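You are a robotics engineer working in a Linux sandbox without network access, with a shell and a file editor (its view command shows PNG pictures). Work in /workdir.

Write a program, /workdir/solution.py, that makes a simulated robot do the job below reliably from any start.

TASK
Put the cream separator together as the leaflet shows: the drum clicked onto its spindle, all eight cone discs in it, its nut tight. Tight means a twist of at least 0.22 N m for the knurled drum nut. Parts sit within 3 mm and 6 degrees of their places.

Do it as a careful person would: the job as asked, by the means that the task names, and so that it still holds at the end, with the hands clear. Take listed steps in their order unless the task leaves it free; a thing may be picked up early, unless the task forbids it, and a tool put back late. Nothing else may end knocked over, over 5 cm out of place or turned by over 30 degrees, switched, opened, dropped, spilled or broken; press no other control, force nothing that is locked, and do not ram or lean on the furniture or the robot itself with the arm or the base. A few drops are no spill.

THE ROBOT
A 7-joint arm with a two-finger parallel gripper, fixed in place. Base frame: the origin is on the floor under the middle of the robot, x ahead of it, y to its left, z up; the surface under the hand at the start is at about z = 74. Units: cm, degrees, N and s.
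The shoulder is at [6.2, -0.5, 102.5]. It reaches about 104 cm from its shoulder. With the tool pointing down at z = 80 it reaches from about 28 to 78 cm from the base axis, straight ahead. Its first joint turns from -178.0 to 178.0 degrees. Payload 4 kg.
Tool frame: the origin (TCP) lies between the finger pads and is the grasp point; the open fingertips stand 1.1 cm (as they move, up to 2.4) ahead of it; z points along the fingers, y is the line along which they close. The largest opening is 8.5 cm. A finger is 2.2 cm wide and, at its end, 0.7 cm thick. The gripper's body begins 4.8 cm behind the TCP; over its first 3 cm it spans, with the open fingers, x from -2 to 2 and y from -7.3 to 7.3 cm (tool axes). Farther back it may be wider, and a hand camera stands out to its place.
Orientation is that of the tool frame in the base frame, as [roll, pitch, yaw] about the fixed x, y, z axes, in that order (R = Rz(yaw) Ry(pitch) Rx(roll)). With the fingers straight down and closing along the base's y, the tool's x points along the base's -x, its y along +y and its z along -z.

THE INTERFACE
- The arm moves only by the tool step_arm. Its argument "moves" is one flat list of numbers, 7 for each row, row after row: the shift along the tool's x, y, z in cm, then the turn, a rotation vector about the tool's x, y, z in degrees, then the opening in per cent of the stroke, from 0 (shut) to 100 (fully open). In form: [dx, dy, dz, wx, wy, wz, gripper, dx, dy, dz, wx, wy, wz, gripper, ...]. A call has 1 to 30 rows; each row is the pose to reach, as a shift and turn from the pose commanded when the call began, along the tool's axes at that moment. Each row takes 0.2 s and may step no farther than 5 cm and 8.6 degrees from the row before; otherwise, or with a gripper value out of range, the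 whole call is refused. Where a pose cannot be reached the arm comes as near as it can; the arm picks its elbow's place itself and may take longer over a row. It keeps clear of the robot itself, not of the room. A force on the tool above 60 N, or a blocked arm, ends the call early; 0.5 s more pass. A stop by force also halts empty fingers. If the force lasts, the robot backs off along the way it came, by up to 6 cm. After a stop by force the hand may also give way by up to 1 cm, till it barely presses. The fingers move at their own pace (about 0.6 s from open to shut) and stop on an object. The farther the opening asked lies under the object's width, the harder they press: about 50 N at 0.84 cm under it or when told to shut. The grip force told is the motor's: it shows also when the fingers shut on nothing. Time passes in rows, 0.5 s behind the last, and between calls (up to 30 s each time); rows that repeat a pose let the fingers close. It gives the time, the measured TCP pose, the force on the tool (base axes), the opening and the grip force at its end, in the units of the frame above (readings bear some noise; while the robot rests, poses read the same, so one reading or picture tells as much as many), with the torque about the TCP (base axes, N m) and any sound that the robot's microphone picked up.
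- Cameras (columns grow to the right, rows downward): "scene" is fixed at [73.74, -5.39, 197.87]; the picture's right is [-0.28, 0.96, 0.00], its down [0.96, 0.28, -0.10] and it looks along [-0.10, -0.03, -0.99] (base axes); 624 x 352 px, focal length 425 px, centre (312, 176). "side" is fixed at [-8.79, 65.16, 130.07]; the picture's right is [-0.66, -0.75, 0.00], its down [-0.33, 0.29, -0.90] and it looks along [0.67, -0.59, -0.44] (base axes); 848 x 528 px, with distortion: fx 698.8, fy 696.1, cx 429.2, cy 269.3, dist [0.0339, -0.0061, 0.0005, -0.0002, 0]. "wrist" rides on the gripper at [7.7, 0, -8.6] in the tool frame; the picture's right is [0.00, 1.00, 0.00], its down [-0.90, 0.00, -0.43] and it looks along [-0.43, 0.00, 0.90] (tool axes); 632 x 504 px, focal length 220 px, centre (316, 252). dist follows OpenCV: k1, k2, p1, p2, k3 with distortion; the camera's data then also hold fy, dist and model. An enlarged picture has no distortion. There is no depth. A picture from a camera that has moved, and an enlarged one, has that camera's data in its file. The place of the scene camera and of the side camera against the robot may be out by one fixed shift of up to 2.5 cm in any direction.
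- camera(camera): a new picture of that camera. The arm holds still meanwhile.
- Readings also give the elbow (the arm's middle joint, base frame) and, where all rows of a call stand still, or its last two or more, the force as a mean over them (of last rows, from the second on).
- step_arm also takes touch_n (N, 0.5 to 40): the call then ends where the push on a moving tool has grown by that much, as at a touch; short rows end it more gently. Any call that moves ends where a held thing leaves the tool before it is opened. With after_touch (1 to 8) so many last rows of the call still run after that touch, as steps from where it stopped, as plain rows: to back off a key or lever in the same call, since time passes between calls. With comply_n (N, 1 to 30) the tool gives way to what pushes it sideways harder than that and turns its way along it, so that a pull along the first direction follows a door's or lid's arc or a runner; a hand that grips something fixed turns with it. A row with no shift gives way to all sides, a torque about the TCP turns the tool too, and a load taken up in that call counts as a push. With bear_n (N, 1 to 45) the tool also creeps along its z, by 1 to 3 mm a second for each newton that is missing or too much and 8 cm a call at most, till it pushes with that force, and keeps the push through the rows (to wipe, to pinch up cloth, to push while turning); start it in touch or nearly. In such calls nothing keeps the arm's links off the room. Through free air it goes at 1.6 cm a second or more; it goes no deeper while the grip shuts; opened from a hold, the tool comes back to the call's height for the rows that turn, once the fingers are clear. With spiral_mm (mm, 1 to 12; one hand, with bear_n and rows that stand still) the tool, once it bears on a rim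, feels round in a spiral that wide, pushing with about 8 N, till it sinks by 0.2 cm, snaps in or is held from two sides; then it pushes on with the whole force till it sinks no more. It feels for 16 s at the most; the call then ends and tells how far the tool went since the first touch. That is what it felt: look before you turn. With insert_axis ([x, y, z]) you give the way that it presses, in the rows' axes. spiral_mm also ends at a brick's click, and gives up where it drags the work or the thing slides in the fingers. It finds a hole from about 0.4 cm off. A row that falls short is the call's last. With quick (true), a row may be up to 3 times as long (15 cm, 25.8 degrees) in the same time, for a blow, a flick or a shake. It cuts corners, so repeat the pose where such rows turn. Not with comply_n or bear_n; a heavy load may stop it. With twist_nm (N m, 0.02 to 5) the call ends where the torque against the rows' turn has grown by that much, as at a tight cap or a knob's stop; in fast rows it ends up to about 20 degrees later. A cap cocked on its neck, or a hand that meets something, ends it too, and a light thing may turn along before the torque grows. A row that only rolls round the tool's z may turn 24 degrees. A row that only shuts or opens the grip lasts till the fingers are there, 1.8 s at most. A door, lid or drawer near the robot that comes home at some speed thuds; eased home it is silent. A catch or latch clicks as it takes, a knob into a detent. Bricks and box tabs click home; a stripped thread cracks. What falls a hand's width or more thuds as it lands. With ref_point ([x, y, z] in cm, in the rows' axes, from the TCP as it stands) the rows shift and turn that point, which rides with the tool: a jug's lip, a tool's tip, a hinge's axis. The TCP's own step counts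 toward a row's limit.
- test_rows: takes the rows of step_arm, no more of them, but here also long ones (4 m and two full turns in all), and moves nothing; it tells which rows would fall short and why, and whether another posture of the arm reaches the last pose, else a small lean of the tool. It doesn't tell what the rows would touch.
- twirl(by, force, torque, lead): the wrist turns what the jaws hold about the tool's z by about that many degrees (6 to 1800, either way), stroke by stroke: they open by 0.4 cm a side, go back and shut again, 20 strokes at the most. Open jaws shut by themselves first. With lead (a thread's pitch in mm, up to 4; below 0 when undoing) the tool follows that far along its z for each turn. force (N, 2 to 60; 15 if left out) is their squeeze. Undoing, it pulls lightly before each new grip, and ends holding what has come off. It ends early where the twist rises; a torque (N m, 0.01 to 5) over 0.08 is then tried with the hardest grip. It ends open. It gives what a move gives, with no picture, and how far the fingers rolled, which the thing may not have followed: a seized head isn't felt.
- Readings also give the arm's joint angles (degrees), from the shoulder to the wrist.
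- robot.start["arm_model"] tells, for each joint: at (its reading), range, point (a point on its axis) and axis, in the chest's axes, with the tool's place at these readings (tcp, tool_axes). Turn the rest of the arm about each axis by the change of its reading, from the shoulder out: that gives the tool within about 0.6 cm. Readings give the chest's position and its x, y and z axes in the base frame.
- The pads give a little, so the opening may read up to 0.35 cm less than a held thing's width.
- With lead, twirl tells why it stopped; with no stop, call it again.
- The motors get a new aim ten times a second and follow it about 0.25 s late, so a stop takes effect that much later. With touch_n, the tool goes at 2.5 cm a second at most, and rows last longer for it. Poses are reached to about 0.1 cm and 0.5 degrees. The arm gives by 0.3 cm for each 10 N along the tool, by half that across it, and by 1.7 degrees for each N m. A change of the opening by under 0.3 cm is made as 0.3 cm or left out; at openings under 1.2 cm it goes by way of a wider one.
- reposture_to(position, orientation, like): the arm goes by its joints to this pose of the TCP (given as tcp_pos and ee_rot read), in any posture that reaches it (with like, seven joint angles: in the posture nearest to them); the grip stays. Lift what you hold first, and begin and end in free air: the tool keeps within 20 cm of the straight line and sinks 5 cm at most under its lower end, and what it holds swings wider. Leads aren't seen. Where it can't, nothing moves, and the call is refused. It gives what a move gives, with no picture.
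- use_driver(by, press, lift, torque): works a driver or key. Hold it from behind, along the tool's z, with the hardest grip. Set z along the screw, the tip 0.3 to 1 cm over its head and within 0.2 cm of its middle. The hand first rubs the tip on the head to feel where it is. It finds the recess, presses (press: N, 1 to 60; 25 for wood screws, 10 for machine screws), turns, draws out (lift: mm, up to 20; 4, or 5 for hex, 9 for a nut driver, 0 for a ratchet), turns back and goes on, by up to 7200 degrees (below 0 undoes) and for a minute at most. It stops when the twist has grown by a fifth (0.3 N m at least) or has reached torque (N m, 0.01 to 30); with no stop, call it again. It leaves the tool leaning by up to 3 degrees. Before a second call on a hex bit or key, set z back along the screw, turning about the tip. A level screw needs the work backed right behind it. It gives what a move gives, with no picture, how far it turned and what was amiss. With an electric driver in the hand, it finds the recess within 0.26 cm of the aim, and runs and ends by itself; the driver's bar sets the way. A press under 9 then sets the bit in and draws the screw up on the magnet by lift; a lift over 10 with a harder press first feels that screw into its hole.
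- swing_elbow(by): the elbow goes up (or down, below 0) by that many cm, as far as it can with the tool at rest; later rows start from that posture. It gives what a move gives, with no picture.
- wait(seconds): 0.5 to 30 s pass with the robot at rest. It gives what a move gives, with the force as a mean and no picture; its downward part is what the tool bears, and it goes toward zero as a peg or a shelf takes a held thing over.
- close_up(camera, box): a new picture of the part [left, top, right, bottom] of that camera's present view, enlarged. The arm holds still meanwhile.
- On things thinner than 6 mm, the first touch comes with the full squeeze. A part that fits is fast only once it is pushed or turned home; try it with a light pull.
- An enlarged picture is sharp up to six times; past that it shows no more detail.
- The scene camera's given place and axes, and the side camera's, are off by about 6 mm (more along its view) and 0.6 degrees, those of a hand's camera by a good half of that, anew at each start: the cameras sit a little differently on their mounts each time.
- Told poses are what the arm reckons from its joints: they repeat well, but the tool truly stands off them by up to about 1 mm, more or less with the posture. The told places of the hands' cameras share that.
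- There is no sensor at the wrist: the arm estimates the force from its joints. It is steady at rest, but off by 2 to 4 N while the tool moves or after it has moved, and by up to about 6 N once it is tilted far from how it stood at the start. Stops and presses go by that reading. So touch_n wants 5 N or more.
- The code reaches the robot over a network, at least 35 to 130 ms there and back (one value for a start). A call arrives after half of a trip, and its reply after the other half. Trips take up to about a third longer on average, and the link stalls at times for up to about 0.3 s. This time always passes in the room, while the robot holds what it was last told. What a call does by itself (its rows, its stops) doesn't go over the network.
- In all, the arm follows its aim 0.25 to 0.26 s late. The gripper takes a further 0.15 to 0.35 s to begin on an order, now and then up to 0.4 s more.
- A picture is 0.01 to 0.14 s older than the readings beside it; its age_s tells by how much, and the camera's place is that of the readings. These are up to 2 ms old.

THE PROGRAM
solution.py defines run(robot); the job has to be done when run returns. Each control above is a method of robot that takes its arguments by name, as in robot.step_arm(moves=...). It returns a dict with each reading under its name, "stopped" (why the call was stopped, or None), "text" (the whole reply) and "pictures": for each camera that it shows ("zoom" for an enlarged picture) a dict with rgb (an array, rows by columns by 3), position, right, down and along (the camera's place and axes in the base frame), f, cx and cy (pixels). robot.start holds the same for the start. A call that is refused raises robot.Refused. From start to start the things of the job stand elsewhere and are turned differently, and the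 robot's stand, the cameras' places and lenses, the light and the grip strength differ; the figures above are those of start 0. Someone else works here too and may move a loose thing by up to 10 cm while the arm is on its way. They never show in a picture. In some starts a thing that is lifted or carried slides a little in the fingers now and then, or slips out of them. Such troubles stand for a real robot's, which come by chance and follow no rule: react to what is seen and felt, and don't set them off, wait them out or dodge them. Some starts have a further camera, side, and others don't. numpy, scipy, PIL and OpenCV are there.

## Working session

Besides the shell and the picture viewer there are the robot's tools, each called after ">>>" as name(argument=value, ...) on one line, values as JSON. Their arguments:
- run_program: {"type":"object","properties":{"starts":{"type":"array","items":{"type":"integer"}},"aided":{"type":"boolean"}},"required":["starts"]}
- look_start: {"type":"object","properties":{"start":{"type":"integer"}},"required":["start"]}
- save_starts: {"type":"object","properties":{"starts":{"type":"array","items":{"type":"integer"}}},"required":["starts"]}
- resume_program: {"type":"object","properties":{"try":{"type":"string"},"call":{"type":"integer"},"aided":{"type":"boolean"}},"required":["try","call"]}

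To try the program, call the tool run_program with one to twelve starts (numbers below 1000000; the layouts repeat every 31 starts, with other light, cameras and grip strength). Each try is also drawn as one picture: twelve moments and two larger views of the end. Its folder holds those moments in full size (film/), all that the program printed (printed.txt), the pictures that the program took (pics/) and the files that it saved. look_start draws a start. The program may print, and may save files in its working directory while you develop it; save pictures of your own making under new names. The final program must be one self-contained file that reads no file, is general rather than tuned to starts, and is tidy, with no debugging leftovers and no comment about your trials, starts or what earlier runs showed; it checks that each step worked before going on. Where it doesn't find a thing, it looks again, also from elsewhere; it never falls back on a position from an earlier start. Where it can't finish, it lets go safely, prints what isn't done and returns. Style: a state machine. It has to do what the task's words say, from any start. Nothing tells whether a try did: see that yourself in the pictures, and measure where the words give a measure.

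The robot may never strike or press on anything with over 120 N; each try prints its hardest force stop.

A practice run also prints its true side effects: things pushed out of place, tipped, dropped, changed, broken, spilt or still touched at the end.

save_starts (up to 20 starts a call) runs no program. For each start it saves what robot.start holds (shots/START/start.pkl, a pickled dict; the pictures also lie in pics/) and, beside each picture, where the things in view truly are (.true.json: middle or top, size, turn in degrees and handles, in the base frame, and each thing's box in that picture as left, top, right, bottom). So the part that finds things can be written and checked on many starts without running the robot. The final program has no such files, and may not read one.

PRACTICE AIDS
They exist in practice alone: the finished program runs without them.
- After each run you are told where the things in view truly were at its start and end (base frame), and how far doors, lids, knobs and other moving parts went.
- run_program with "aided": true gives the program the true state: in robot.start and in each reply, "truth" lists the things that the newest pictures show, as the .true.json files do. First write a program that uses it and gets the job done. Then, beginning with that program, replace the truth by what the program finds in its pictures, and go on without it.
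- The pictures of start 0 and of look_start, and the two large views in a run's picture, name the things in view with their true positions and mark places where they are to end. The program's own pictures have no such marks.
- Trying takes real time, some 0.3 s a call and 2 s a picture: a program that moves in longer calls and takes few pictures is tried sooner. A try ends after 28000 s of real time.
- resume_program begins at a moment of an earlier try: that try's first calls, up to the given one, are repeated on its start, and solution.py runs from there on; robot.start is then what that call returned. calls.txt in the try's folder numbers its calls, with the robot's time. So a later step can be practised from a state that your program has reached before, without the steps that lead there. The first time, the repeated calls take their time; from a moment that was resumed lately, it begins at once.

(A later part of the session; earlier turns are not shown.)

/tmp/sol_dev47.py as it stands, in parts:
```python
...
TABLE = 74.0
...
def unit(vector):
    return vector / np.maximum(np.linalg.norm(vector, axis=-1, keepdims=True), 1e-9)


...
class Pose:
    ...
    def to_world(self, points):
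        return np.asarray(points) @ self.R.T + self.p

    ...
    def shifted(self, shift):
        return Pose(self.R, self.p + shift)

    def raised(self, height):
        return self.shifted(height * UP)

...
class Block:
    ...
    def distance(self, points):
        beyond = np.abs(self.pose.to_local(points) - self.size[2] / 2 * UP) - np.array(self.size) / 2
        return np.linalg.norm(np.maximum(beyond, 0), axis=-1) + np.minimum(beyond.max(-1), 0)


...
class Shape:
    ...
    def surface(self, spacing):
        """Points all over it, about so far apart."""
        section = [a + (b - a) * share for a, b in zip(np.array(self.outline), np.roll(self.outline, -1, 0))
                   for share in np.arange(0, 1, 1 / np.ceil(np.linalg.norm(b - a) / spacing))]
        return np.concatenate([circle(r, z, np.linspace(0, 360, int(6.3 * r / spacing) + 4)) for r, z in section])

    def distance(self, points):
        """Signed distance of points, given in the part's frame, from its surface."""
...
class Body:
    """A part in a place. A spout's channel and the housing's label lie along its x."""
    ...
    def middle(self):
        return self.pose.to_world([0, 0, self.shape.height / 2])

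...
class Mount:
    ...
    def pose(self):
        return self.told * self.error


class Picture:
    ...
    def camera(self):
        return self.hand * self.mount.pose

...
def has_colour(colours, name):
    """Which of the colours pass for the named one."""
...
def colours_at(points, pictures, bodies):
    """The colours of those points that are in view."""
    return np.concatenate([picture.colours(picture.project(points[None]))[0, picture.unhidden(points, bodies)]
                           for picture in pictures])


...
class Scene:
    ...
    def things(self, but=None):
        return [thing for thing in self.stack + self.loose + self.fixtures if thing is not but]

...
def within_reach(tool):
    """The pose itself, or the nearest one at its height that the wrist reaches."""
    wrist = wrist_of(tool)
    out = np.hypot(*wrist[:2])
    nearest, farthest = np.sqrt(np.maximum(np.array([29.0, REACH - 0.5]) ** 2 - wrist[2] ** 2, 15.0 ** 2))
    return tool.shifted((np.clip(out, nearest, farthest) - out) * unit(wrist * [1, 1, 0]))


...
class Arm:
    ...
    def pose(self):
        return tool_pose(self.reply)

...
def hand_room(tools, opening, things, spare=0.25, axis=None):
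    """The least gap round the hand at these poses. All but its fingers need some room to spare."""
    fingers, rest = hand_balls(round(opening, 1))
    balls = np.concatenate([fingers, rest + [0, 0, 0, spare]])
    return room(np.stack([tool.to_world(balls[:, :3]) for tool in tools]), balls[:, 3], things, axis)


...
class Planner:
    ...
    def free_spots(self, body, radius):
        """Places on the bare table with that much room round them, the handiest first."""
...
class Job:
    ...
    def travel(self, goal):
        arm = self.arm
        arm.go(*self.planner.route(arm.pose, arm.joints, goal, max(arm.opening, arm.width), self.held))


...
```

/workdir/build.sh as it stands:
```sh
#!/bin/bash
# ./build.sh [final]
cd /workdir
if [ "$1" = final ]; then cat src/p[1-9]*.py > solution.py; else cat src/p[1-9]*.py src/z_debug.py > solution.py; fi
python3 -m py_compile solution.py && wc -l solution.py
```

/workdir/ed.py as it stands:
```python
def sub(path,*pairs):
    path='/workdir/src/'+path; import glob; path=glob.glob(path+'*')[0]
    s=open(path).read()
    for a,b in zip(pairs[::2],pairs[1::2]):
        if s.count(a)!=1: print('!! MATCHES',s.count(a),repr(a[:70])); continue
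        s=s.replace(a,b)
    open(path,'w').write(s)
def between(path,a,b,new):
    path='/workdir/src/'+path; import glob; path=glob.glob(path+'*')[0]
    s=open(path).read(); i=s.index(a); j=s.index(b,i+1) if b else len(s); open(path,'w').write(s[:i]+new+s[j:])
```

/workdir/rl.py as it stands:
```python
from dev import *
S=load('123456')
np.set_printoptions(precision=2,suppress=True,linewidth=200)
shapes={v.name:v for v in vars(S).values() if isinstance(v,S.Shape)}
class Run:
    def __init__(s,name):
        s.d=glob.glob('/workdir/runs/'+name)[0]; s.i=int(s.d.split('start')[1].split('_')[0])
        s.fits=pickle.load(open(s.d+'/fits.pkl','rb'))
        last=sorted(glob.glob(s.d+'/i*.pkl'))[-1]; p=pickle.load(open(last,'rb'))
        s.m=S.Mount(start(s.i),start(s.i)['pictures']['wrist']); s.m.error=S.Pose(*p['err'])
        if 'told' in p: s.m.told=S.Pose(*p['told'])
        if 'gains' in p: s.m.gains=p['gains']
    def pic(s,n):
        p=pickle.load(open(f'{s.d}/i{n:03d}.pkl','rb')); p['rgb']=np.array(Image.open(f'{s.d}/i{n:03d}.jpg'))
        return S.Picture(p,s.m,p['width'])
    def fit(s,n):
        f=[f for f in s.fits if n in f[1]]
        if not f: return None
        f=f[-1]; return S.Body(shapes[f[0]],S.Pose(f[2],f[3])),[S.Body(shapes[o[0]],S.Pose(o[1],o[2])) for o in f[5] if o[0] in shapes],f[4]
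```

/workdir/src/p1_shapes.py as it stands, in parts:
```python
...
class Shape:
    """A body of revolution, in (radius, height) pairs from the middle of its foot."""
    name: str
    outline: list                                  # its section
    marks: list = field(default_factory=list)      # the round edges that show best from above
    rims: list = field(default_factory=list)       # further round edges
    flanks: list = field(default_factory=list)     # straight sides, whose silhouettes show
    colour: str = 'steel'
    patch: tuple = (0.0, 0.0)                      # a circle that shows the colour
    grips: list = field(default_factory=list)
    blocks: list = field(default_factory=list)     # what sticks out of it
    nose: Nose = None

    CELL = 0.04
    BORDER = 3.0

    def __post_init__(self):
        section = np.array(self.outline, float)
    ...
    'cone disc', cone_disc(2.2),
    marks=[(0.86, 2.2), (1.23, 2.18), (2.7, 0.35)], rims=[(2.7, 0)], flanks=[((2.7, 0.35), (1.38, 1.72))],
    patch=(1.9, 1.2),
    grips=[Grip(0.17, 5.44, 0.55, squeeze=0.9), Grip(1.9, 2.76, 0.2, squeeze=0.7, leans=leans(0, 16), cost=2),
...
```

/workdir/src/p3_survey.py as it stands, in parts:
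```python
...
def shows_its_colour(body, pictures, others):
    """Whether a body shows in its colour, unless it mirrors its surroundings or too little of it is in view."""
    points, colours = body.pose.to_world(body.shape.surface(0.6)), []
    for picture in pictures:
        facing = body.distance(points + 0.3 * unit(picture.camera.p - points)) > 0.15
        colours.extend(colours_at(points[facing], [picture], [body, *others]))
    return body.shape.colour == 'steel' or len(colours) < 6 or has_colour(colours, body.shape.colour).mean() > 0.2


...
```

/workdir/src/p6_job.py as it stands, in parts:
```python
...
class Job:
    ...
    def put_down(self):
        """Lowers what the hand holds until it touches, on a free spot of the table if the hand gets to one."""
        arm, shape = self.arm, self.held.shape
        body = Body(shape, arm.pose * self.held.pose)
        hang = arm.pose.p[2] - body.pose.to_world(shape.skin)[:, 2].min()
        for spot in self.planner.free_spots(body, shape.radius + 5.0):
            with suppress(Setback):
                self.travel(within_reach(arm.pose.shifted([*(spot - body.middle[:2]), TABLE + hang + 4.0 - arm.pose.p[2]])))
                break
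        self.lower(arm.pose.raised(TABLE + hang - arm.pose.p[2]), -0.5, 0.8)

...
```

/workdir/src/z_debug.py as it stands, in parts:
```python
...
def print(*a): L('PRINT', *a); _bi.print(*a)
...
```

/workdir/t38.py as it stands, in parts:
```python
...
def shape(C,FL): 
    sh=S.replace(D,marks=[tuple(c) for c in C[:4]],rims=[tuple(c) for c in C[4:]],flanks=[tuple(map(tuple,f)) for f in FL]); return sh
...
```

View /workdir/v/a.png

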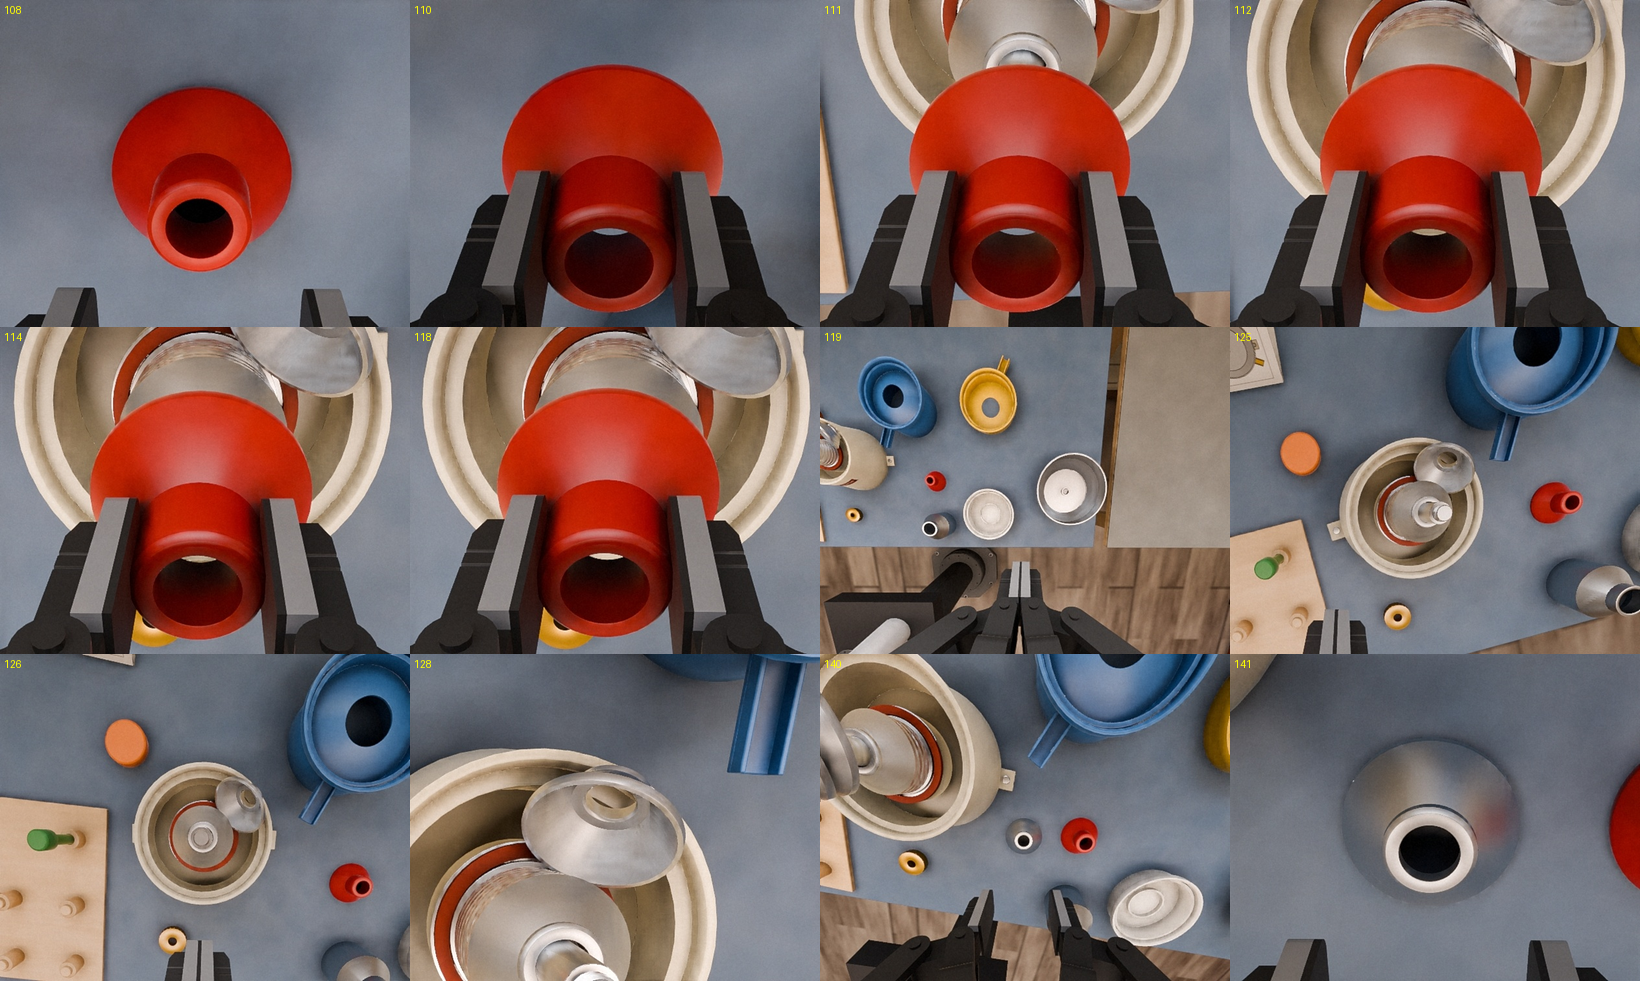

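```bash
cd /workdir && python3 - <<'E'
from ed import *
sub('p1',"""    colour: str = 'steel'
""","""    colour: str = 'steel'
    unlike: str = ''                               # the colour of a part that it may be taken for
""",
"""flanks=[((2.7, 0.35), (1.38, 1.72))],
    patch=(1.9, 1.2),""","""flanks=[((2.7, 0.35), (1.38, 1.72))],
    unlike='red', patch=(1.9, 1.2),""")
sub('p3',"""    return body.shape.colour == 'steel' or len(colours) < 6 or has_colour(colours, body.shape.colour).mean() > 0.2
""","""    if len(colours) < 6:
        return True
    if body.shape.unlike:
        return has_colour(colours, body.shape.unlike).mean() < 0.7
    return body.shape.colour == 'steel' or has_colour(colours, body.shape.colour).mean() > 0.2
""")
sub('p6',"""        for spot in self.planner.free_spots(body, shape.radius + 5.0):
            with suppress(Setback):
                self.travel(within_reach(arm.pose.shifted([*(spot - body.middle[:2]), TABLE + hang + 4.0 - arm.pose.p[2]])))
                break
""","""        overs = [within_reach(arm.pose.shifted([*(spot - body.middle[:2]), TABLE + hang + 4.0 - arm.pose.p[2]]))
                 for spot in self.planner.free_spots(body, shape.radius + 5.0)]
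        for over in overs:
            with suppress(Setback):
                if hand_room([over, over.raised(-2.0)], self.pick.hold.grip.open, self.scene.things()) > 0.5:
                    self.travel(over)
                    break
""")
E
cat > t41.py <<'E'
from rl import *
import os
def frac(R,f):
    body=S.Body(shapes[f[0]],S.Pose(f[2],f[3])); others=[S.Body(shapes[o[0]],S.Pose(o[1],o[2])) for o in f[5] if o[0] in shapes]
    points,colours=body.pose.to_world(body.shape.surface(.6)),[]
    for n in f[1]:
        p=R.pic(n); facing=body.distance(points+.3*S.unit(p.camera.p-points))>.15
        colours.extend(S.colours_at(points[facing],[p],[body,*others]))
    return S.has_colour(colours,'red').mean() if len(colours)>5 else -1
for d in sorted(glob.glob('runs/02[134578]_*')):
    try: R=Run(os.path.basename(d))
    except Exception: continue
    F=[f for f in R.fits if f[0]=='cone disc' and f[4]>.55 and len(f[1])<4]; N=[f for f in R.fits if f[0]=='necked disc' and f[4]>.55 and len(f[1])<4]
    v=[frac(R,f) for f in F[::5]]; w=[frac(R,f) for f in N[::2]]
    print(d[5:],np.sort(v)[-3:],np.sort(w)[:2],flush=True)
E
python3 t41.py
```

```text
021_start0 [0.   0.   0.03] [0.91 0.97]
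021_start1 [] []
021_start3 [] []
021_start4 [0. 0. 0.] [0.88 0.89]
023_start27 [0.   0.01 0.04] [0.85 1.  ]
023_start28 [0.   0.01 0.03] [0.94 1.  ]
023_start29 [0.   0.   0.04] [0.93 1.  ]
023_start30 [0.01 0.05 0.07] [1. 1.]
023_start41 [0.05 0.05 0.06] [1. 1.]
023_start44 [0.   0.   0.04] [0.86 0.99]
024_start34 [0.06 0.19 0.28] [0.91 0.92]
024_start35 [0.   0.   0.02] [0.91 0.92]
024_start36 [0. 0. 0.] [0.89 0.93]
024_start37 [0. 0. 0.] [0.93 0.98]
025_start0 [0.   0.   0.02] []
025_start1 [0.   0.01 0.01] []
025_start3 [] []
025_start4 [0. 0. 0.] []
025_start5 [0.   0.   0.02] [0.99 1.  ]
025_start6 [0.   0.   0.01] []
027_start6 [0.   0.02 0.04] [0.83 1.  ]
028_start5 [0.96 0.97 0.99] [0.95 0.96]
```

```bash
cd /workdir && python3 - <<'E'
from ed import *
sub('p3',"body.shape.unlike).mean() < 0.7","body.shape.unlike).mean() < 0.6")
E
./build.sh && rm -rf src_v23 && cp -r src src_v23
```

```text
2294 solution.py
```

>>> run_program(starts=[93,94,96,97,98,99,100,102,103,104])

```text
start 93: the program ran to its end; ended at 1268 s after 618 calls; force stops 0; side effects: none; picture: runs/029_start93/film.png
truly, at the start (base frame, cm): rubber ring middle [62.4, 26.8, 76.0], turned -89.0 degrees; cone disc middle [45.2, 37.0, 77.1], turned -89.0 degrees; cone disc middle [45.4, 28.5, 77.1], turned -89.0 degrees; cone disc middle [45.6, 20.0, 77.1], turned -89.0 degrees; cone disc middle [45.8, 11.5, 77.1], turned -89.0 degrees; cone disc middle [53.7, 37.2, 77.1], turned -89.0 degrees; cone disc middle [53.9, 28.7, 77.1], turned -89.0 degrees; cone disc middle [54.1, 20.2, 77.1], turned -89.0 degrees; cone disc middle [54.3, 11.7, 77.1], turned -89.0 degrees; necked disc middle [62.2, 37.3, 77.8], turned -89.0 degrees; drum hood middle [46.8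, -24.4, 78.4], turned 42.0 degrees; milk spout middle [77.0, -10.3, 78.2], turned 109.0 degrees; cream spout middle [72.8, -35.1, 75.8], turned -2.0 degrees; float chamber middle [51.1, -38.9, 75.9], turned -99.0 degrees; float middle [73.4, 21.2, 75.1], turned -116.0 degrees; milk tank middle [45.8, -57.0, 78.2], turned -92.0 degrees
truly, at the end (base frame, cm): rubber ring middle [58.5, -2.9, 82.8], turned -163.0 degrees; cone disc middle [58.4, -2.8, 88.4], turned -133.0 degrees; cone disc middle [58.4, -2.8, 87.2], turned -121.0 degrees; cone disc middle [58.4, -2.8, 85.9], turned -105.0 degrees; cone disc middle [58.4, -2.8, 84.7], turned -106.0 degrees; cone disc middle [58.4, -2.8, 87.8], turned -121.0 degrees; cone disc middle [58.4, -2.8, 86.6], turned -124.0 degrees; cone disc middle [58.4, -2.8, 85.3], turned -106.0 degrees; cone disc middle [58.4, -2.8, 84.1], turned -103.0 degrees; necked disc middle [58.4, -2.8, 89.8], turned -128.0 degrees; drum hood middle [58.5, -2.8, 87.4], turned 73.0 degrees; milk spout middle [57.4, -1.2, 87.7], turned -147.0 degrees; cream spout middle [57.6, -4.5, 92.9], turned -28.0 degrees; float chamber middle [58.5, -2.8, 95.8], turned -50.0 degrees; float middle [58.5, -2.8, 95.3], turned -131.0 degrees; milk tank middle [58.4, -2.7, 101.1], turned -47.0 degrees
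set: the plug catches on its way down

start 94: the program ran to its end; ended at 1093 s after 514 calls; force stops 0; side effects: none; picture: runs/029_start94/film.png
truly, at the start (base frame, cm): rubber ring middle [60.1, 25.7, 76.0], turned -89.0 degrees; cone disc middle [42.9, 35.9, 77.1], turned -89.0 degrees; cone disc middle [43.1, 27.4, 77.1], turned -89.0 degrees; cone disc middle [43.3, 18.9, 77.1], turned -89.0 degrees; cone disc middle [43.4, 10.4, 77.1], turned -89.0 degrees; cone disc middle [51.4, 36.0, 77.1], turned -89.0 degrees; cone disc middle [51.6, 27.6, 77.1], turned -89.0 degrees; cone disc middle [51.8, 19.1, 77.1], turned -89.0 degrees; cone disc middle [51.9, 10.6, 77.1], turned -89.0 degrees; necked disc middle [59.9, 36.2, 77.8], turned -89.0 degrees; drum hood middle [46.0, -25.7, 78.4], turned 6.0 degrees; milk spout middle [70.9, -14.4, 78.2], turned -173.0 degrees; cream spout middle [77.7, -35.7, 75.8], turned 81.0 degrees; float chamber middle [46.3, -38.7, 75.9], turned -95.0 degrees; float middle [76.3, 25.9, 75.1], turned -111.0 degrees; milk tank middle [51.4, -56.4, 78.2], turned -81.0 degrees
truly, at the end (base frame, cm): rubber ring middle [58.4, -2.7, 82.8], turned -161.0 degrees; cone disc middle [58.4, -2.8, 88.4], turned -135.0 degrees; cone disc middle [58.4, -2.8, 87.2], turned -120.0 degrees; cone disc middle [58.4, -2.8, 86.0], turned -120.0 degrees; cone disc middle [58.4, -2.8, 84.7], turned -105.0 degrees; cone disc middle [58.4, -2.8, 87.7], turned -119.0 degrees; cone disc middle [58.4, -2.8, 86.6], turned -120.0 degrees; cone disc middle [58.4, -2.8, 85.3], turned -105.0 degrees; cone disc middle [58.4, -2.8, 84.1], turned -105.0 degrees; necked disc middle [58.4, -2.8, 89.8], turned -119.0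 degrees; drum hood middle [58.5, -2.7, 87.4], turned 36.0 degrees; milk spout middle [57.4, -1.2, 87.7], turned -147.0 degrees; cream spout middle [57.5, -4.4, 92.9], turned -32.0 degrees; float chamber middle [58.5, -2.7, 95.8], turned -53.0 degrees; float middle [58.5, -2.7, 95.3], turned -126.0 degrees; milk tank middle [58.6, -2.7, 101.1], turned 10.0 degrees

start 96: the program ran to its end; ended at 1135 s after 523 calls; force stops 0; side effects: none; picture: runs/029_start96/film.png
truly, at the start (base frame, cm): rubber ring middle [54.3, 44.5, 76.0], turned -87.0 degrees; cone disc middle [36.8, 54.2, 77.1], turned -87.0 degrees; cone disc middle [37.2, 45.7, 77.1], turned -87.0 degrees; cone disc middle [37.7, 37.2, 77.1], turned -87.0 degrees; cone disc middle [38.1, 28.8, 77.1], turned -87.0 degrees; cone disc middle [45.3, 54.7, 77.1], turned -87.0 degrees; cone disc middle [45.7, 46.2, 77.1], turned -87.0 degrees; cone disc middle [46.2, 37.7, 77.1], turned -87.0 degrees; cone disc middle [46.6, 29.2, 77.1], turned -87.0 degrees; necked disc middle [53.8, 55.1, 77.8], turned -87.0 degrees; drum hood middle [44.0, -6.8, 78.4], turned 168.0 degrees; milk spout middle [68.7, -1.0, 78.2], turned 70.0 degrees; cream spout middle [67.6, -21.2, 75.8], turned 70.0 degrees; float chamber middle [43.8, -20.7, 75.9], turned -76.0 degrees; float middle [70.1, 38.1, 75.1], turned 167.0 degrees; milk tank middle [53.1, -43.2, 78.2], turned -80.0 degrees
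truly, at the end (base frame, cm): rubber ring middle [53.5, 12.2, 82.8], turned -70.0 degrees; cone disc middle [53.4, 12.2, 88.5], turned -132.0 degrees; cone disc middle [53.4, 12.2, 87.2], turned -133.0 degrees; cone disc middle [53.4, 12.2, 86.0], turned -117.0 degrees; cone disc middle [53.4, 12.2, 84.8], turned -117.0 degrees; cone disc middle [53.4, 12.2, 87.8], turned -117.0 degrees; cone disc middle [53.4, 12.2, 86.5], turned -117.0 degrees; cone disc middle [53.4, 12.2, 85.4], turned -119.0 degrees; cone disc middle [53.4, 12.2, 84.1], turned -101.0 degrees; necked disc middle [53.4, 12.2, 89.9], turned -117.0 degrees; drum hood middle [53.4, 12.2, 87.4], turned -161.0 degrees; milk spout middle [52.5, 13.9, 87.7], turned -151.0 degrees; cream spout middle [52.5, 10.4, 92.9], turned -28.0 degrees; float chamber middle [53.4, 12.2, 95.8], turned -32.0 degrees; float middle [53.4, 12.1, 95.3], turned 153.0 degrees; milk tank middle [53.5, 12.2, 101.1], turned -21.0 degrees

start 97: the program ran to its end; ended at 1231 s after 562 calls; force stops 0; side effects: none; picture: runs/029_start97/film.png
truly, at the start (base frame, cm): rubber ring middle [49.2, 34.9, 76.0], turned -90.0 degrees; cone disc middle [32.1, 45.5, 77.1], turned -90.0 degrees; cone disc middle [32.2, 37.0, 77.1], turned -90.0 degrees; cone disc middle [32.2, 28.5, 77.1], turned -90.0 degrees; cone disc middle [32.2, 20.0, 77.1], turned -90.0 degrees; cone disc middle [40.6, 45.5, 77.1], turned -90.0 degrees; cone disc middle [40.7, 37.0, 77.1], turned -90.0 degrees; cone disc middle [40.7, 28.5, 77.1], turned -90.0 degrees; cone disc middle [40.7, 20.0, 77.1], turned -90.0 degrees; necked disc middle [49.1, 45.5, 77.8], turned -90.0 degrees; drum hood middle [35.0, -19.2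, 78.4], turned -24.0 degrees; milk spout middle [65.1, -5.9, 78.2], turned -129.0 degrees; cream spout middle [60.6, -29.7, 75.8], turned -104.0 degrees; float chamber middle [40.4, -32.0, 75.9], turned -90.0 degrees; float middle [61.6, 28.1, 75.1], turned 83.0 degrees; milk tank middle [42.5, -50.7, 78.2], turned -88.0 degrees
truly, at the end (base frame, cm): rubber ring middle [48.4, 2.1, 82.8], turned -71.0 degrees; cone disc middle [48.4, 2.2, 88.5], turned -151.0 degrees; cone disc middle [48.4, 2.2, 87.2], turned -150.0 degrees; cone disc middle [48.4, 2.2, 86.0], turned -133.0 degrees; cone disc middle [48.4, 2.2, 84.7], turned -120.0 degrees; cone disc middle [48.4, 2.2, 87.8], turned -135.0 degrees; cone disc middle [48.4, 2.2, 86.5], turned -133.0 degrees; cone disc middle [48.4, 2.2, 85.4], turned -133.0 degrees; cone disc middle [48.4, 2.2, 84.1], turned -120.0 degrees; necked disc middle [48.4, 2.2, 89.9], turned -135.0 degrees; drum hood middle [48.3, 2.1, 87.4], turned -148.0 degrees; milk spout middle [47.4, 3.9, 87.7], turned -149.0 degrees; cream spout middle [47.4, 0.5, 92.9], turned -30.0 degrees; float chamber middle [48.4, 2.2, 95.8], turned -45.0 degrees; float middle [48.4, 2.3, 95.3], turned 53.0 degrees; milk tank middle [48.4, 2.3, 101.1], turned -30.0 degrees
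grasp: the arm was stopped: stopped in row 6: the held thing left the tool; the commanded pose is now the measured one
approach: the drum nut is not where it should be

start 98: the program ran to its end; ended at 1293 s after 578 calls; force stops 0; side effects: none; picture: runs/029_start98/film.png
truly, at the start (base frame, cm): rubber ring middle [58.0, 33.6, 76.0], turned -94.0 degrees; cone disc middle [41.7, 45.2, 77.1], turned -94.0 degrees; cone disc middle [41.1, 36.7, 77.1], turned -94.0 degrees; cone disc middle [40.6, 28.2, 77.1], turned -94.0 degrees; cone disc middle [40.1, 19.7, 77.1], turned -94.0 degrees; cone disc middle [50.1, 44.7, 77.1], turned -94.0 degrees; cone disc middle [49.6, 36.2, 77.1], turned -94.0 degrees; cone disc middle [49.1, 27.7, 77.1], turned -94.0 degrees; cone disc middle [48.6, 19.2, 77.1], turned -94.0 degrees; necked disc middle [58.6, 44.1, 77.8], turned -94.0 degrees; drum hood middle [41.4, -19.1, 78.4], turned -90.0 degrees; milk spout middle [68.5, -12.8, 78.2], turned -115.0 degrees; cream spout middle [72.9, -34.3, 75.8], turned 67.0 degrees; float chamber middle [44.8, -32.9, 75.9], turned -77.0 degrees; float middle [68.8, 11.9, 75.1], turned 0.0 degrees; milk tank middle [50.6, -53.3, 78.2], turned 172.0 degrees
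truly, at the end (base frame, cm): rubber ring middle [58.4, 2.1, 82.8], turned -151.0 degrees; cone disc middle [58.4, 2.2, 88.4], turned -154.0 degrees; cone disc middle [58.4, 2.2, 87.1], turned -139.0 degrees; cone disc middle [58.4, 2.2, 86.0], turned -139.0 degrees; cone disc middle [58.4, 2.1, 84.7], turned -127.0 degrees; cone disc middle [58.4, 2.2, 87.7], turned -139.0 degrees; cone disc middle [58.4, 2.2, 86.5], turned -139.0 degrees; cone disc middle [58.4, 2.1, 85.3], turned -122.0 degrees; cone disc middle [58.4, 2.1, 84.1], turned -123.0 degrees; necked disc middle [58.4, 2.2, 89.8], turned -139.0 degrees; drum hood middle [58.4, 2.2, 87.4], turned -59.0 degrees; milk spout middle [57.5, 3.9, 87.7], turned -150.0 degrees; cream spout middle [57.5, 0.5, 92.9], turned -31.0 degrees; float chamber middle [58.5, 2.1, 95.8], turned -32.0 degrees; float middle [58.5, 2.1, 95.3], turned -15.0 degrees; milk tank middle [58.5, 2.1, 101.1], turned -114.0 degrees
fasten: the drum nut did not get fast
fasten: the drum nut did not get fast

start 99: the program ran to its end; ended at 1068 s after 520 calls; force stops 0; side effects: none; picture: runs/029_start99/film.png
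truly, at the start (base frame, cm): rubber ring middle [57.2, 39.8, 76.0], turned -92.0 degrees; cone disc middle [40.5, 50.8, 77.1], turned -92.0 degrees; cone disc middle [40.3, 42.3, 77.1], turned -92.0 degrees; cone disc middle [40.0, 33.8, 77.1], turned -92.0 degrees; cone disc middle [39.8, 25.3, 77.1], turned -92.0 degrees; cone disc middle [49.0, 50.5, 77.1], turned -92.0 degrees; cone disc middle [48.8, 42.0, 77.1], turned -92.0 degrees; cone disc middle [48.5, 33.5, 77.1], turned -92.0 degrees; cone disc middle [48.3, 25.0, 77.1], turned -92.0 degrees; necked disc middle [57.5, 50.3, 77.8], turned -92.0 degrees; drum hood middle [37.9, -12.0, 78.4], turned -151.0 degrees; milk spout middle [68.7, -0.7, 78.2], turned 156.0 degrees; cream spout middle [60.6, -28.9, 75.8], turned 87.0 degrees; float chamber middle [40.1, -29.1, 75.9], turned -67.0 degrees; float middle [69.0, 17.7, 75.1], turned 36.0 degrees; milk tank middle [51.2, -48.7, 78.2], turned 6.0 degrees
truly, at the end (base frame, cm): rubber ring middle [53.4, 7.2, 82.8], turned -72.0 degrees; cone disc middle [53.4, 7.2, 88.4], turned -137.0 degrees; cone disc middle [53.4, 7.2, 87.1], turned -122.0 degrees; cone disc middle [53.4, 7.2, 85.9], turned -123.0 degrees; cone disc middle [53.4, 7.2, 84.8], turned -128.0 degrees; cone disc middle [53.4, 7.2, 87.7], turned -123.0 degrees; cone disc middle [53.4, 7.2, 86.5], turned -123.0 degrees; cone disc middle [53.4, 7.2, 85.3], turned -123.0 degrees; cone disc middle [53.4, 7.2, 84.1], turned -106.0 degrees; necked disc middle [53.4, 7.2, 89.8], turned -121.0 degrees; drum hood middle [53.3, 7.2, 87.4], turned -116.0 degrees; milk spout middle [52.5, 8.9, 87.7], turned -150.0 degrees; cream spout middle [52.4, 5.5, 92.9], turned -30.0 degrees; float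 chamber middle [53.4, 7.2, 95.8], turned -21.0 degrees; float middle [53.5, 7.2, 95.3], turned 36.0 degrees; milk tank middle [53.4, 7.3, 101.1], turned 65.0 degrees

start 100: the program ran to its end; ended at 1215 s after 599 calls; force stops 0; side effects: none; picture: runs/029_start100/film.png
truly, at the start (base frame, cm): rubber ring middle [55.8, 36.0, 76.0], turned -84.0 degrees; cone disc middle [37.8, 44.6, 77.1], turned -84.0 degrees; cone disc middle [38.7, 36.2, 77.1], turned -84.0 degrees; cone disc middle [39.6, 27.7, 77.1], turned -84.0 degrees; cone disc middle [40.5, 19.3, 77.1], turned -84.0 degrees; cone disc middle [46.2, 45.6, 77.1], turned -84.0 degrees; cone disc middle [47.2, 37.1, 77.1], turned -84.0 degrees; cone disc middle [48.1, 28.7, 77.1], turned -84.0 degrees; cone disc middle [49.0, 20.2, 77.1], turned -84.0 degrees; necked disc middle [54.7, 46.5, 77.8], turned -84.0 degrees; drum hood middle [37.6, -19.4, 78.4], turned 49.0 degrees; milk spout middle [74.3, -1.4, 78.2], turned 15.0 degrees; cream spout middle [74.5, -24.7, 75.8], turned 68.0 degrees; float chamber middle [40.5, -41.8, 75.9], turned 172.0 degrees; float middle [59.6, 58.5, 75.1], turned -59.0 degrees; milk tank middle [59.0, -48.5, 78.2], turned 177.0 degrees
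truly, at the end (base frame, cm): rubber ring middle [53.4, 7.1, 82.8], turned -65.0 degrees; cone disc middle [53.4, 7.2, 88.4], turned -127.0 degrees; cone disc middle [53.4, 7.2, 87.2], turned -127.0 degrees; cone disc middle [53.4, 7.2, 85.9], turned -111.0 degrees; cone disc middle [53.4, 7.2, 84.7], turned -103.0 degrees; cone disc middle [53.4, 7.2, 87.8], turned -125.0 degrees; cone disc middle [53.4, 7.1, 86.5], turned -111.0 degrees; cone disc middle [53.4, 7.2, 85.3], turned -111.0 degrees; cone disc middle [53.4, 7.2, 84.1], turned -69.0 degrees; necked disc middle [53.4, 7.2, 89.8], turned -113.0 degrees; drum hood middle [53.4, 7.1, 87.4], turned 94.0 degrees; milk spout middle [52.5, 8.9, 87.7], turned -150.0 degrees; cream spout middle [52.5, 5.5, 92.9], turned -28.0 degrees; float chamber middle [53.4, 7.2, 95.8], turned -129.0 degrees; float middle [53.4, 7.2, 95.3], turned -107.0 degrees; milk tank middle [53.4, 7.1, 101.1], turned -168.0 degrees
approach: the milk spout is not where it should be
carry: the arm was stopped: stopped in row 3: the held thing left the tool; the commanded pose is now the measured one

start 102: the program ran to its end; ended at 1055 s after 509 calls; force stops 0; side effects: none; picture: runs/029_start102/film.png
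truly, at the start (base frame, cm): rubber ring middle [65.3, 35.3, 76.0], turned -100.0 degrees; cone disc middle [50.4, 48.7, 77.1], turned -100.0 degrees; cone disc middle [48.9, 40.3, 77.1], turned -100.0 degrees; cone disc middle [47.4, 31.9, 77.1], turned -100.0 degrees; cone disc middle [45.9, 23.6, 77.1], turned -100.0 degrees; cone disc middle [58.7, 47.2, 77.1], turned -100.0 degrees; cone disc middle [57.3, 38.8, 77.1], turned -100.0 degrees; cone disc middle [55.8, 30.5, 77.1], turned -100.0 degrees; cone disc middle [54.3, 22.1, 77.1], turned -100.0 degrees; necked disc middle [67.1, 45.7, 77.8], turned -100.0 degrees; drum hood middle [47.1, -16.8, 78.4], turned -161.0 degrees; milk spout middle [69.1, -9.9, 78.2], turned 162.0 degrees; cream spout middle [69.1, -30.8, 75.8], turned 75.0 degrees; float chamber middle [40.7, -32.8, 75.9], turned 9.0 degrees; float middle [70.9, 11.4, 75.1], turned 97.0 degrees; milk tank middle [55.8, -54.1, 78.2], turned -106.0 degrees
truly, at the end (base frame, cm): rubber ring middle [53.5, 2.2, 82.8], turned -82.0 degrees; cone disc middle [53.4, 2.2, 88.5], turned -145.0 degrees; cone disc middle [53.4, 2.2, 87.2], turned -142.0 degrees; cone disc middle [53.4, 2.2, 86.0], turned -130.0 degrees; cone disc middle [53.4, 2.2, 84.8], turned -130.0 degrees; cone disc middle [53.4, 2.2, 87.8], turned -132.0 degrees; cone disc middle [53.4, 2.2, 86.6], turned -130.0 degrees; cone disc middle [53.4, 2.2, 85.4], turned -130.0 degrees; cone disc middle [53.4, 2.2, 84.1], turned -115.0 degrees; necked disc middle [53.4, 2.2, 89.9], turned -130.0 degrees; drum hood middle [53.4, 2.2, 87.4], turned -131.0 degrees; milk spout middle [52.5, 3.9, 87.7], turned -149.0 degrees; cream spout middle [52.5, 0.5, 92.9], turned -29.0 degrees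; float chamber middle [53.4, 2.2, 95.8], turned 54.0 degrees; float middle [53.5, 2.2, 95.3], turned 96.0 degrees; milk tank middle [53.5, 2.3, 101.1], turned -105.0 degrees

start 103: the program ran to its end; ended at 1058 s after 509 calls; force stops 0; side effects: none; picture: runs/029_start103/film.png
truly, at the start (base frame, cm): rubber ring middle [66.8, 39.7, 76.0], turned -80.0 degrees; cone disc middle [48.2, 47.2, 77.1], turned -80.0 degrees; cone disc middle [49.7, 38.8, 77.1], turned -80.0 degrees; cone disc middle [51.1, 30.5, 77.1], turned -80.0 degrees; cone disc middle [52.6, 22.1, 77.1], turned -80.0 degrees; cone disc middle [56.6, 48.7, 77.1], turned -80.0 degrees; cone disc middle [58.0, 40.3, 77.1], turned -80.0 degrees; cone disc middle [59.5, 31.9, 77.1], turned -80.0 degrees; cone disc middle [60.9, 23.5, 77.1], turned -80.0 degrees; necked disc middle [65.0, 50.1, 77.8], turned -80.0 degrees; drum hood middle [48.7, -15.3, 78.4], turned -5.0 degrees; milk spout middle [74.9, -0.3, 78.2], turned -59.0 degrees; cream spout middle [74.8, -30.6, 75.8], turned 89.0 degrees; float chamber middle [49.8, -28.3, 75.9], turned -85.0 degrees; float middle [69.8, 19.7, 75.6], turned -176.0 degrees; milk tank middle [63.0, -49.2, 78.2], turned 76.0 degrees
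truly, at the end (base frame, cm): rubber ring middle [63.4, 7.3, 82.8], turned -172.0 degrees; cone disc middle [63.4, 7.2, 88.4], turned -124.0 degrees; cone disc middle [63.4, 7.2, 87.1], turned -111.0 degrees; cone disc middle [63.4, 7.2, 86.0], turned -114.0 degrees; cone disc middle [63.4, 7.2, 84.7], turned -95.0 degrees; cone disc middle [63.4, 7.2, 87.7], turned -111.0 degrees; cone disc middle [63.4, 7.2, 86.5], turned -111.0 degrees; cone disc middle [63.4, 7.2, 85.3], turned -97.0 degrees; cone disc middle [63.4, 7.2, 84.1], turned -95.0 degrees; necked disc middle [63.4, 7.2, 89.8], turned -109.0 degrees; drum hood middle [63.4, 7.2, 87.4], turned 24.0 degrees; milk spout middle [62.5, 8.9, 87.7], turned -151.0 degrees; cream spout middle [62.5, 5.5, 92.9], turned -30.0 degrees; float chamber middle [63.4, 7.2, 95.8], turned -55.0 degrees; float middle [63.5, 7.1, 95.3], turned 92.0 degrees; milk tank middle [63.4, 7.2, 101.1], turned 149.0 degrees

start 104: the program ran to its end; ended at 1147 s after 542 calls; force stops 0; side effects: none; picture: runs/029_start104/film.png
truly, at the start (base frame, cm): rubber ring middle [58.5, 41.1, 76.0], turned -74.0 degrees; cone disc middle [39.3, 46.7, 77.1], turned -74.0 degrees; cone disc middle [41.6, 38.5, 77.1], turned -74.0 degrees; cone disc middle [43.9, 30.4, 77.1], turned -74.0 degrees; cone disc middle [46.1, 22.2, 77.1], turned -74.0 degrees; cone disc middle [47.5, 49.0, 77.1], turned -74.0 degrees; cone disc middle [49.8, 40.8, 77.1], turned -74.0 degrees; cone disc middle [52.1, 32.6, 77.1], turned -74.0 degrees; cone disc middle [54.3, 24.4, 77.1], turned -74.0 degrees; necked disc middle [55.7, 51.3, 77.8], turned -74.0 degrees; drum hood middle [34.3, -13.7, 78.4], turned -143.0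 degrees; milk spout middle [60.7, -10.5, 78.2], turned -96.0 degrees; cream spout middle [68.4, -27.9, 75.8], turned -94.0 degrees; float chamber middle [34.0, -28.9, 75.9], turned -98.0 degrees; float middle [29.6, 52.7, 75.1], turned -148.0 degrees; milk tank middle [44.1, -47.4, 78.2], turned -92.0 degrees
truly, at the end (base frame, cm): rubber ring middle [48.5, 7.2, 82.8], turned -73.0 degrees; cone disc middle [48.4, 7.2, 87.9], turned -120.0 degrees; cone disc middle [48.4, 7.2, 86.6], turned -106.0 degrees; cone disc middle [48.4, 7.2, 85.4], turned -109.0 degrees; cone disc middle [48.4, 7.2, 84.1], turned -89.0 degrees; cone disc middle [48.4, 7.2, 88.5], turned -105.0 degrees; cone disc middle [48.4, 7.2, 87.2], turned -104.0 degrees; cone disc middle [48.4, 7.2, 86.0], turned -88.0 degrees; cone disc middle [48.4, 7.2, 84.7], turned -89.0 degrees; necked disc middle [48.4, 7.2, 89.9], turned -105.0 degrees; drum hood middle [48.4, 7.2, 87.4], turned -98.0 degrees; milk spout middle [47.6, 8.9, 87.7], turned -153.0 degrees; cream spout middle [47.3, 5.6, 92.9], turned -34.0 degrees; float chamber middle [48.4, 7.3, 95.8], turned -39.0 degrees; float middle [48.3, 7.3, 95.3], turned 166.0 degrees; milk tank middle [48.3, 7.3, 101.1], turned -31.0 degrees
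approach: the cream spout is not where it should be
```

```bash
cd /workdir && python3 sm.py '029*' | cut -c1-520; echo; sed -n '/^SET drum nut/,/^PLAN milk/p' runs/029_start98/log.txt | grep -E "twirl|STOP|PRINT|fit drum nut|^[A-Z]|touch_n': 6.5" | sed 's/ q\[.*\] / /; s/mean force.*//' | cut -c1-330 | head -50
```

```text
029_start93 stop(drum base); heard snap; catch(cone); [-0.11 0. 0. ]; [-0.11 0. 0. ]; [-0.11 0. 0. ]; [-0.11 0. 0. ]; [-0.11 0. 0. ]; [-0.11 0. 0. ]; catch(necked); tight; catch(plug); catch(plug); catch(plug); catch(plug); catch(plug); catch(plug); catch(plug); catch(plug); !set: the plug catches on its way down @(c498) i151; stop(plug)
029_start94 stop(drum base); heard snap; catch(cone); [-0.11 0. 0. ]; [-0.11 0. 0. ]; [-0.11 0. 0. ]; [-0.11 0. 0. ]; [-0.11 0. 0. ]; [-0.11 0. 0. ]; [-0.11 0. 0. ]; [-0.11 0. 0. ]; tight
029_start96 stop(drum base); heard snap; tight
029_start97 stop(drum base); heard snap; !grasp: the arm was stopped: stopped in row 6: the held thing lef @(c299) i88; !approach: the drum nut is not where it should be @(c350) i105; tight
029_start98 stop(drum base); heard snap; !fasten: the drum nut did not get fast @(c338) i96; !fasten: the drum nut did not get fast @(c377) i110; tight
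029_start99 stop(drum base); heard snap; catch(cone); [-0.11 0. 0. ]; [-0.11 0. 0. ]; [-0.11 0. 0. ]; [-0.11 0. 0. ]; [-0.11 0. 0. ]; tight
029_start100 stop(drum base); heard snap; tight; !approach: the milk spout is not where it should be @(c354) i102; stop(float); !carry: the arm was stopped: stopped in row 3: the held thing lef @(c501) i145
029_start102 stop(drum base); heard snap; tight
029_start103 stop(drum base); heard snap; tight
029_start104 stop(drum base); heard snap; catch(cone); [-0.11 0. 0. ]; [-0.11 0. 0. ]; tight; !approach: the cream spout is not where it should be @(c395) i114

SET drum nut (c332)
  fit drum nut i[96] sup 1.00 q0.71 n74 p[58.24  2.25 20.47] rel[-0.13 -0.05 20.44] moved[-0.06  0.    0.03] tilt 0.4
  c338 t616 step_15 {'touch_n': 6.5} p[58.43  2.21 21.19] e[-0.01  0.04  0.81] 0.2 F[1 2 1] w3.83/43 stopped in row 12: the force on the tool changed by as much as was asked; the commanded pose now lies on the row's line, as far along as the tool got
FASTEN drum nut (c338)
STOP the grip shut on nothing [-0.36, 0.17, -0.04]
  c339 t674 twirl {'by': 1800, 'force': 20, 'torque': 0.35, 'lead': 1.75} p[56.68  4.79 19.5 ] F[ 1  2 -1] w0.00/32 | fingers rolled: 239.0 | strokes: 7 | stopped: the grip shut on nothing
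PRINT fasten: the drum nut did not get fast
RECOVER drum nut (c341)
SURVEY drum nut (c343)
CHOOSE drum nut (c355)
SEARCH drum nut (c355)
  fit drum nut i[105, 106, 107] sup 0.93 q0.61 n258 p[58.48  2.4  18.56] rel[ 0.11  0.1  18.53] moved[-0.06 -0.07 -0.28] tilt 6.6
  fit drum nut i[105, 106, 107] sup 0.83 q0.55 n270 p[58.37  2.29 19.81] rel[-0.   -0.01 19.77] moved[-0.01 -0.01 -0.03] tilt 174.8
  fit drum nut i[105, 106, 107] sup 0.93 q0.61 n258 p[58.48  2.4  18.56] rel[ 0.11  0.1  18.53] moved[-0.06 -0.07 -0.28] tilt 6.6
  fit drum nut i[105, 106, 107] sup 0.83 q0.55 n270 p[58.37  2.29 19.81] rel[-0.   -0.01 19.77] moved[-0.01 -0.01 -0.03] tilt 174.8
PLAN drum nut (c367)
APPROACH drum nut (c367)
  fit drum nut i[109] sup 1.00 q0.64 n87 p[58.43  2.41 18.64] rel[ 0.06  0.1  18.61] moved[-0.05  0.    0.08] tilt 3.7
  fit drum nut i[109] sup 0.82 q0.53 n90 p[58.38  2.34 19.92] rel[ 0.01  0.04 19.89] moved[ 0.01 -0.    0.  ] tilt 177.1
  fit drum nut i[109, 110] sup 0.99 q0.68 n177 p[58.36  2.36 18.49] rel[-0.01  0.06 18.46] moved[-0.07 -0.05 -0.15] tilt 1.5
  fit drum nut i[109, 110] sup 0.86 q0.57 n179 p[58.32  2.33 19.73] rel[-0.05  0.03 19.69] moved[-0.02 -0.01 -0.04] tilt 179.0
  fit drum nut i[110] sup 1.00 q0.68 n88 p[58.37  2.37 18.49] rel[ 0.    0.06 18.46] moved[ 0.01  0.01 -0.  ] tilt 1.5
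GRASP drum nut (c373)
FASTEN drum nut (c377)
STOP the grip shut on nothing [-0.1, 0.13, 0.04]
  c378 t831 twirl {'by': 1800, 'force': 20, 'torque': 0.35, 'lead': 1.75} p[55.98  3.93 20.27] F[ 0  0 -2] w0.00/36 | fingers rolled: 454.0 | strokes: 8 | stopped: the grip shut on nothing
PRINT fasten: the drum nut did not get fast
RECOVER drum nut (c380)
SURVEY drum nut (c382)
CHOOSE drum nut (c395)
SEARCH drum nut (c395)
  fit drum nut i[120, 121, 122] sup 0.69 q0.39 n283 p[58.39  2.36 20.1 ] rel[ 0.02  0.06 20.07] moved[-0.   -0.03 -0.16] tilt 170.3
  fit drum nut i[120, 121, 122] sup 0.77 q0.47 n254 p[58.32  2.1  18.67] rel[-0.05 -0.2  18.63] moved[-0.01 -0.05 -0.17] tilt 10.7
  fit drum nut i[120, 121, 122] sup 0.86 q0.56 n269 p[58.39  2.31 19.59] rel[ 0.02  0.01 19.55] moved[ 0.    0.   -0.01] tilt 179.8
  fit drum nut i[120, 121, 122] sup 0.99 q0.69 n241 p[58.38  2.3  18.31] rel[ 0.01 -0.   18.27] moved[-0.01 -0.01 -0.  ] tilt 0.3
PLAN drum nut (c407)
APPROACH drum nut (c407)
  fit drum nut i[124] sup 1.00 q0.72 n87 p[58.35  2.32 18.21] rel[-0.02  0.02 18.18] moved[-0.03  0.02 -0.09] tilt 0.3
  fit drum nut i[124] sup 0.80 q0.56 n89 p[58.33  2.32 19.47] rel[-0.04  0.02 19.44] moved[-0.01 -0.   -0.02] tilt 179.6
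  fit drum nut i[124, 125] sup 0.99 q0.73 n174 p[58.34  2.33 18.17] rel[-0.03  0.03 18.14] moved[-0.01  0.01 -0.04] tilt 0.1
  fit drum nut i[124, 125] sup 0.84 q0.57 n176 p[58.32  2.33 19.44] rel[-0.05  0.02 19.4 ] moved[-0.01 -0.   -0.01] tilt 179.9
  fit drum nut i[125] sup 1.00 q0.69 n87 p[58.34  2.33 18.17] rel[-0.03  0.03 18.14] moved[ 0.01  0.   -0.  ] tilt 0.1
GRASP drum nut (c413)
FASTEN drum nut (c417)
STOP the twist at the wrist rose to the torque asked for [-0.12, 0.07, -0.16]
  c418 t1005 twirl {'by': 1800, 'force': 20, 'torque': 0.35, 'lead': 1.75} p[58.44  2.22 20.27] F[ 0  1 -1] w5.68/0 | fingers rolled: 794.0 | strokes: 7 | stopped: the twist at the wrist rose to the torque asked for
RELEASE drum nut (c418)
CHECK drum nut (c420)
  fit drum nut i[126] sup 1.00 q0.73 n88 p[58.35  2.33 17.84] rel[-0.02  0.02 17.81] moved[-0.02  0.02 -0.09] tilt 0.4
  fit drum nut i[126] sup 0.87 q0.58 n87 p[58.34  2.34 19.11] rel[-0.03  0.04 19.08] moved[-0.    0.01 -0.01] tilt 179.6
```

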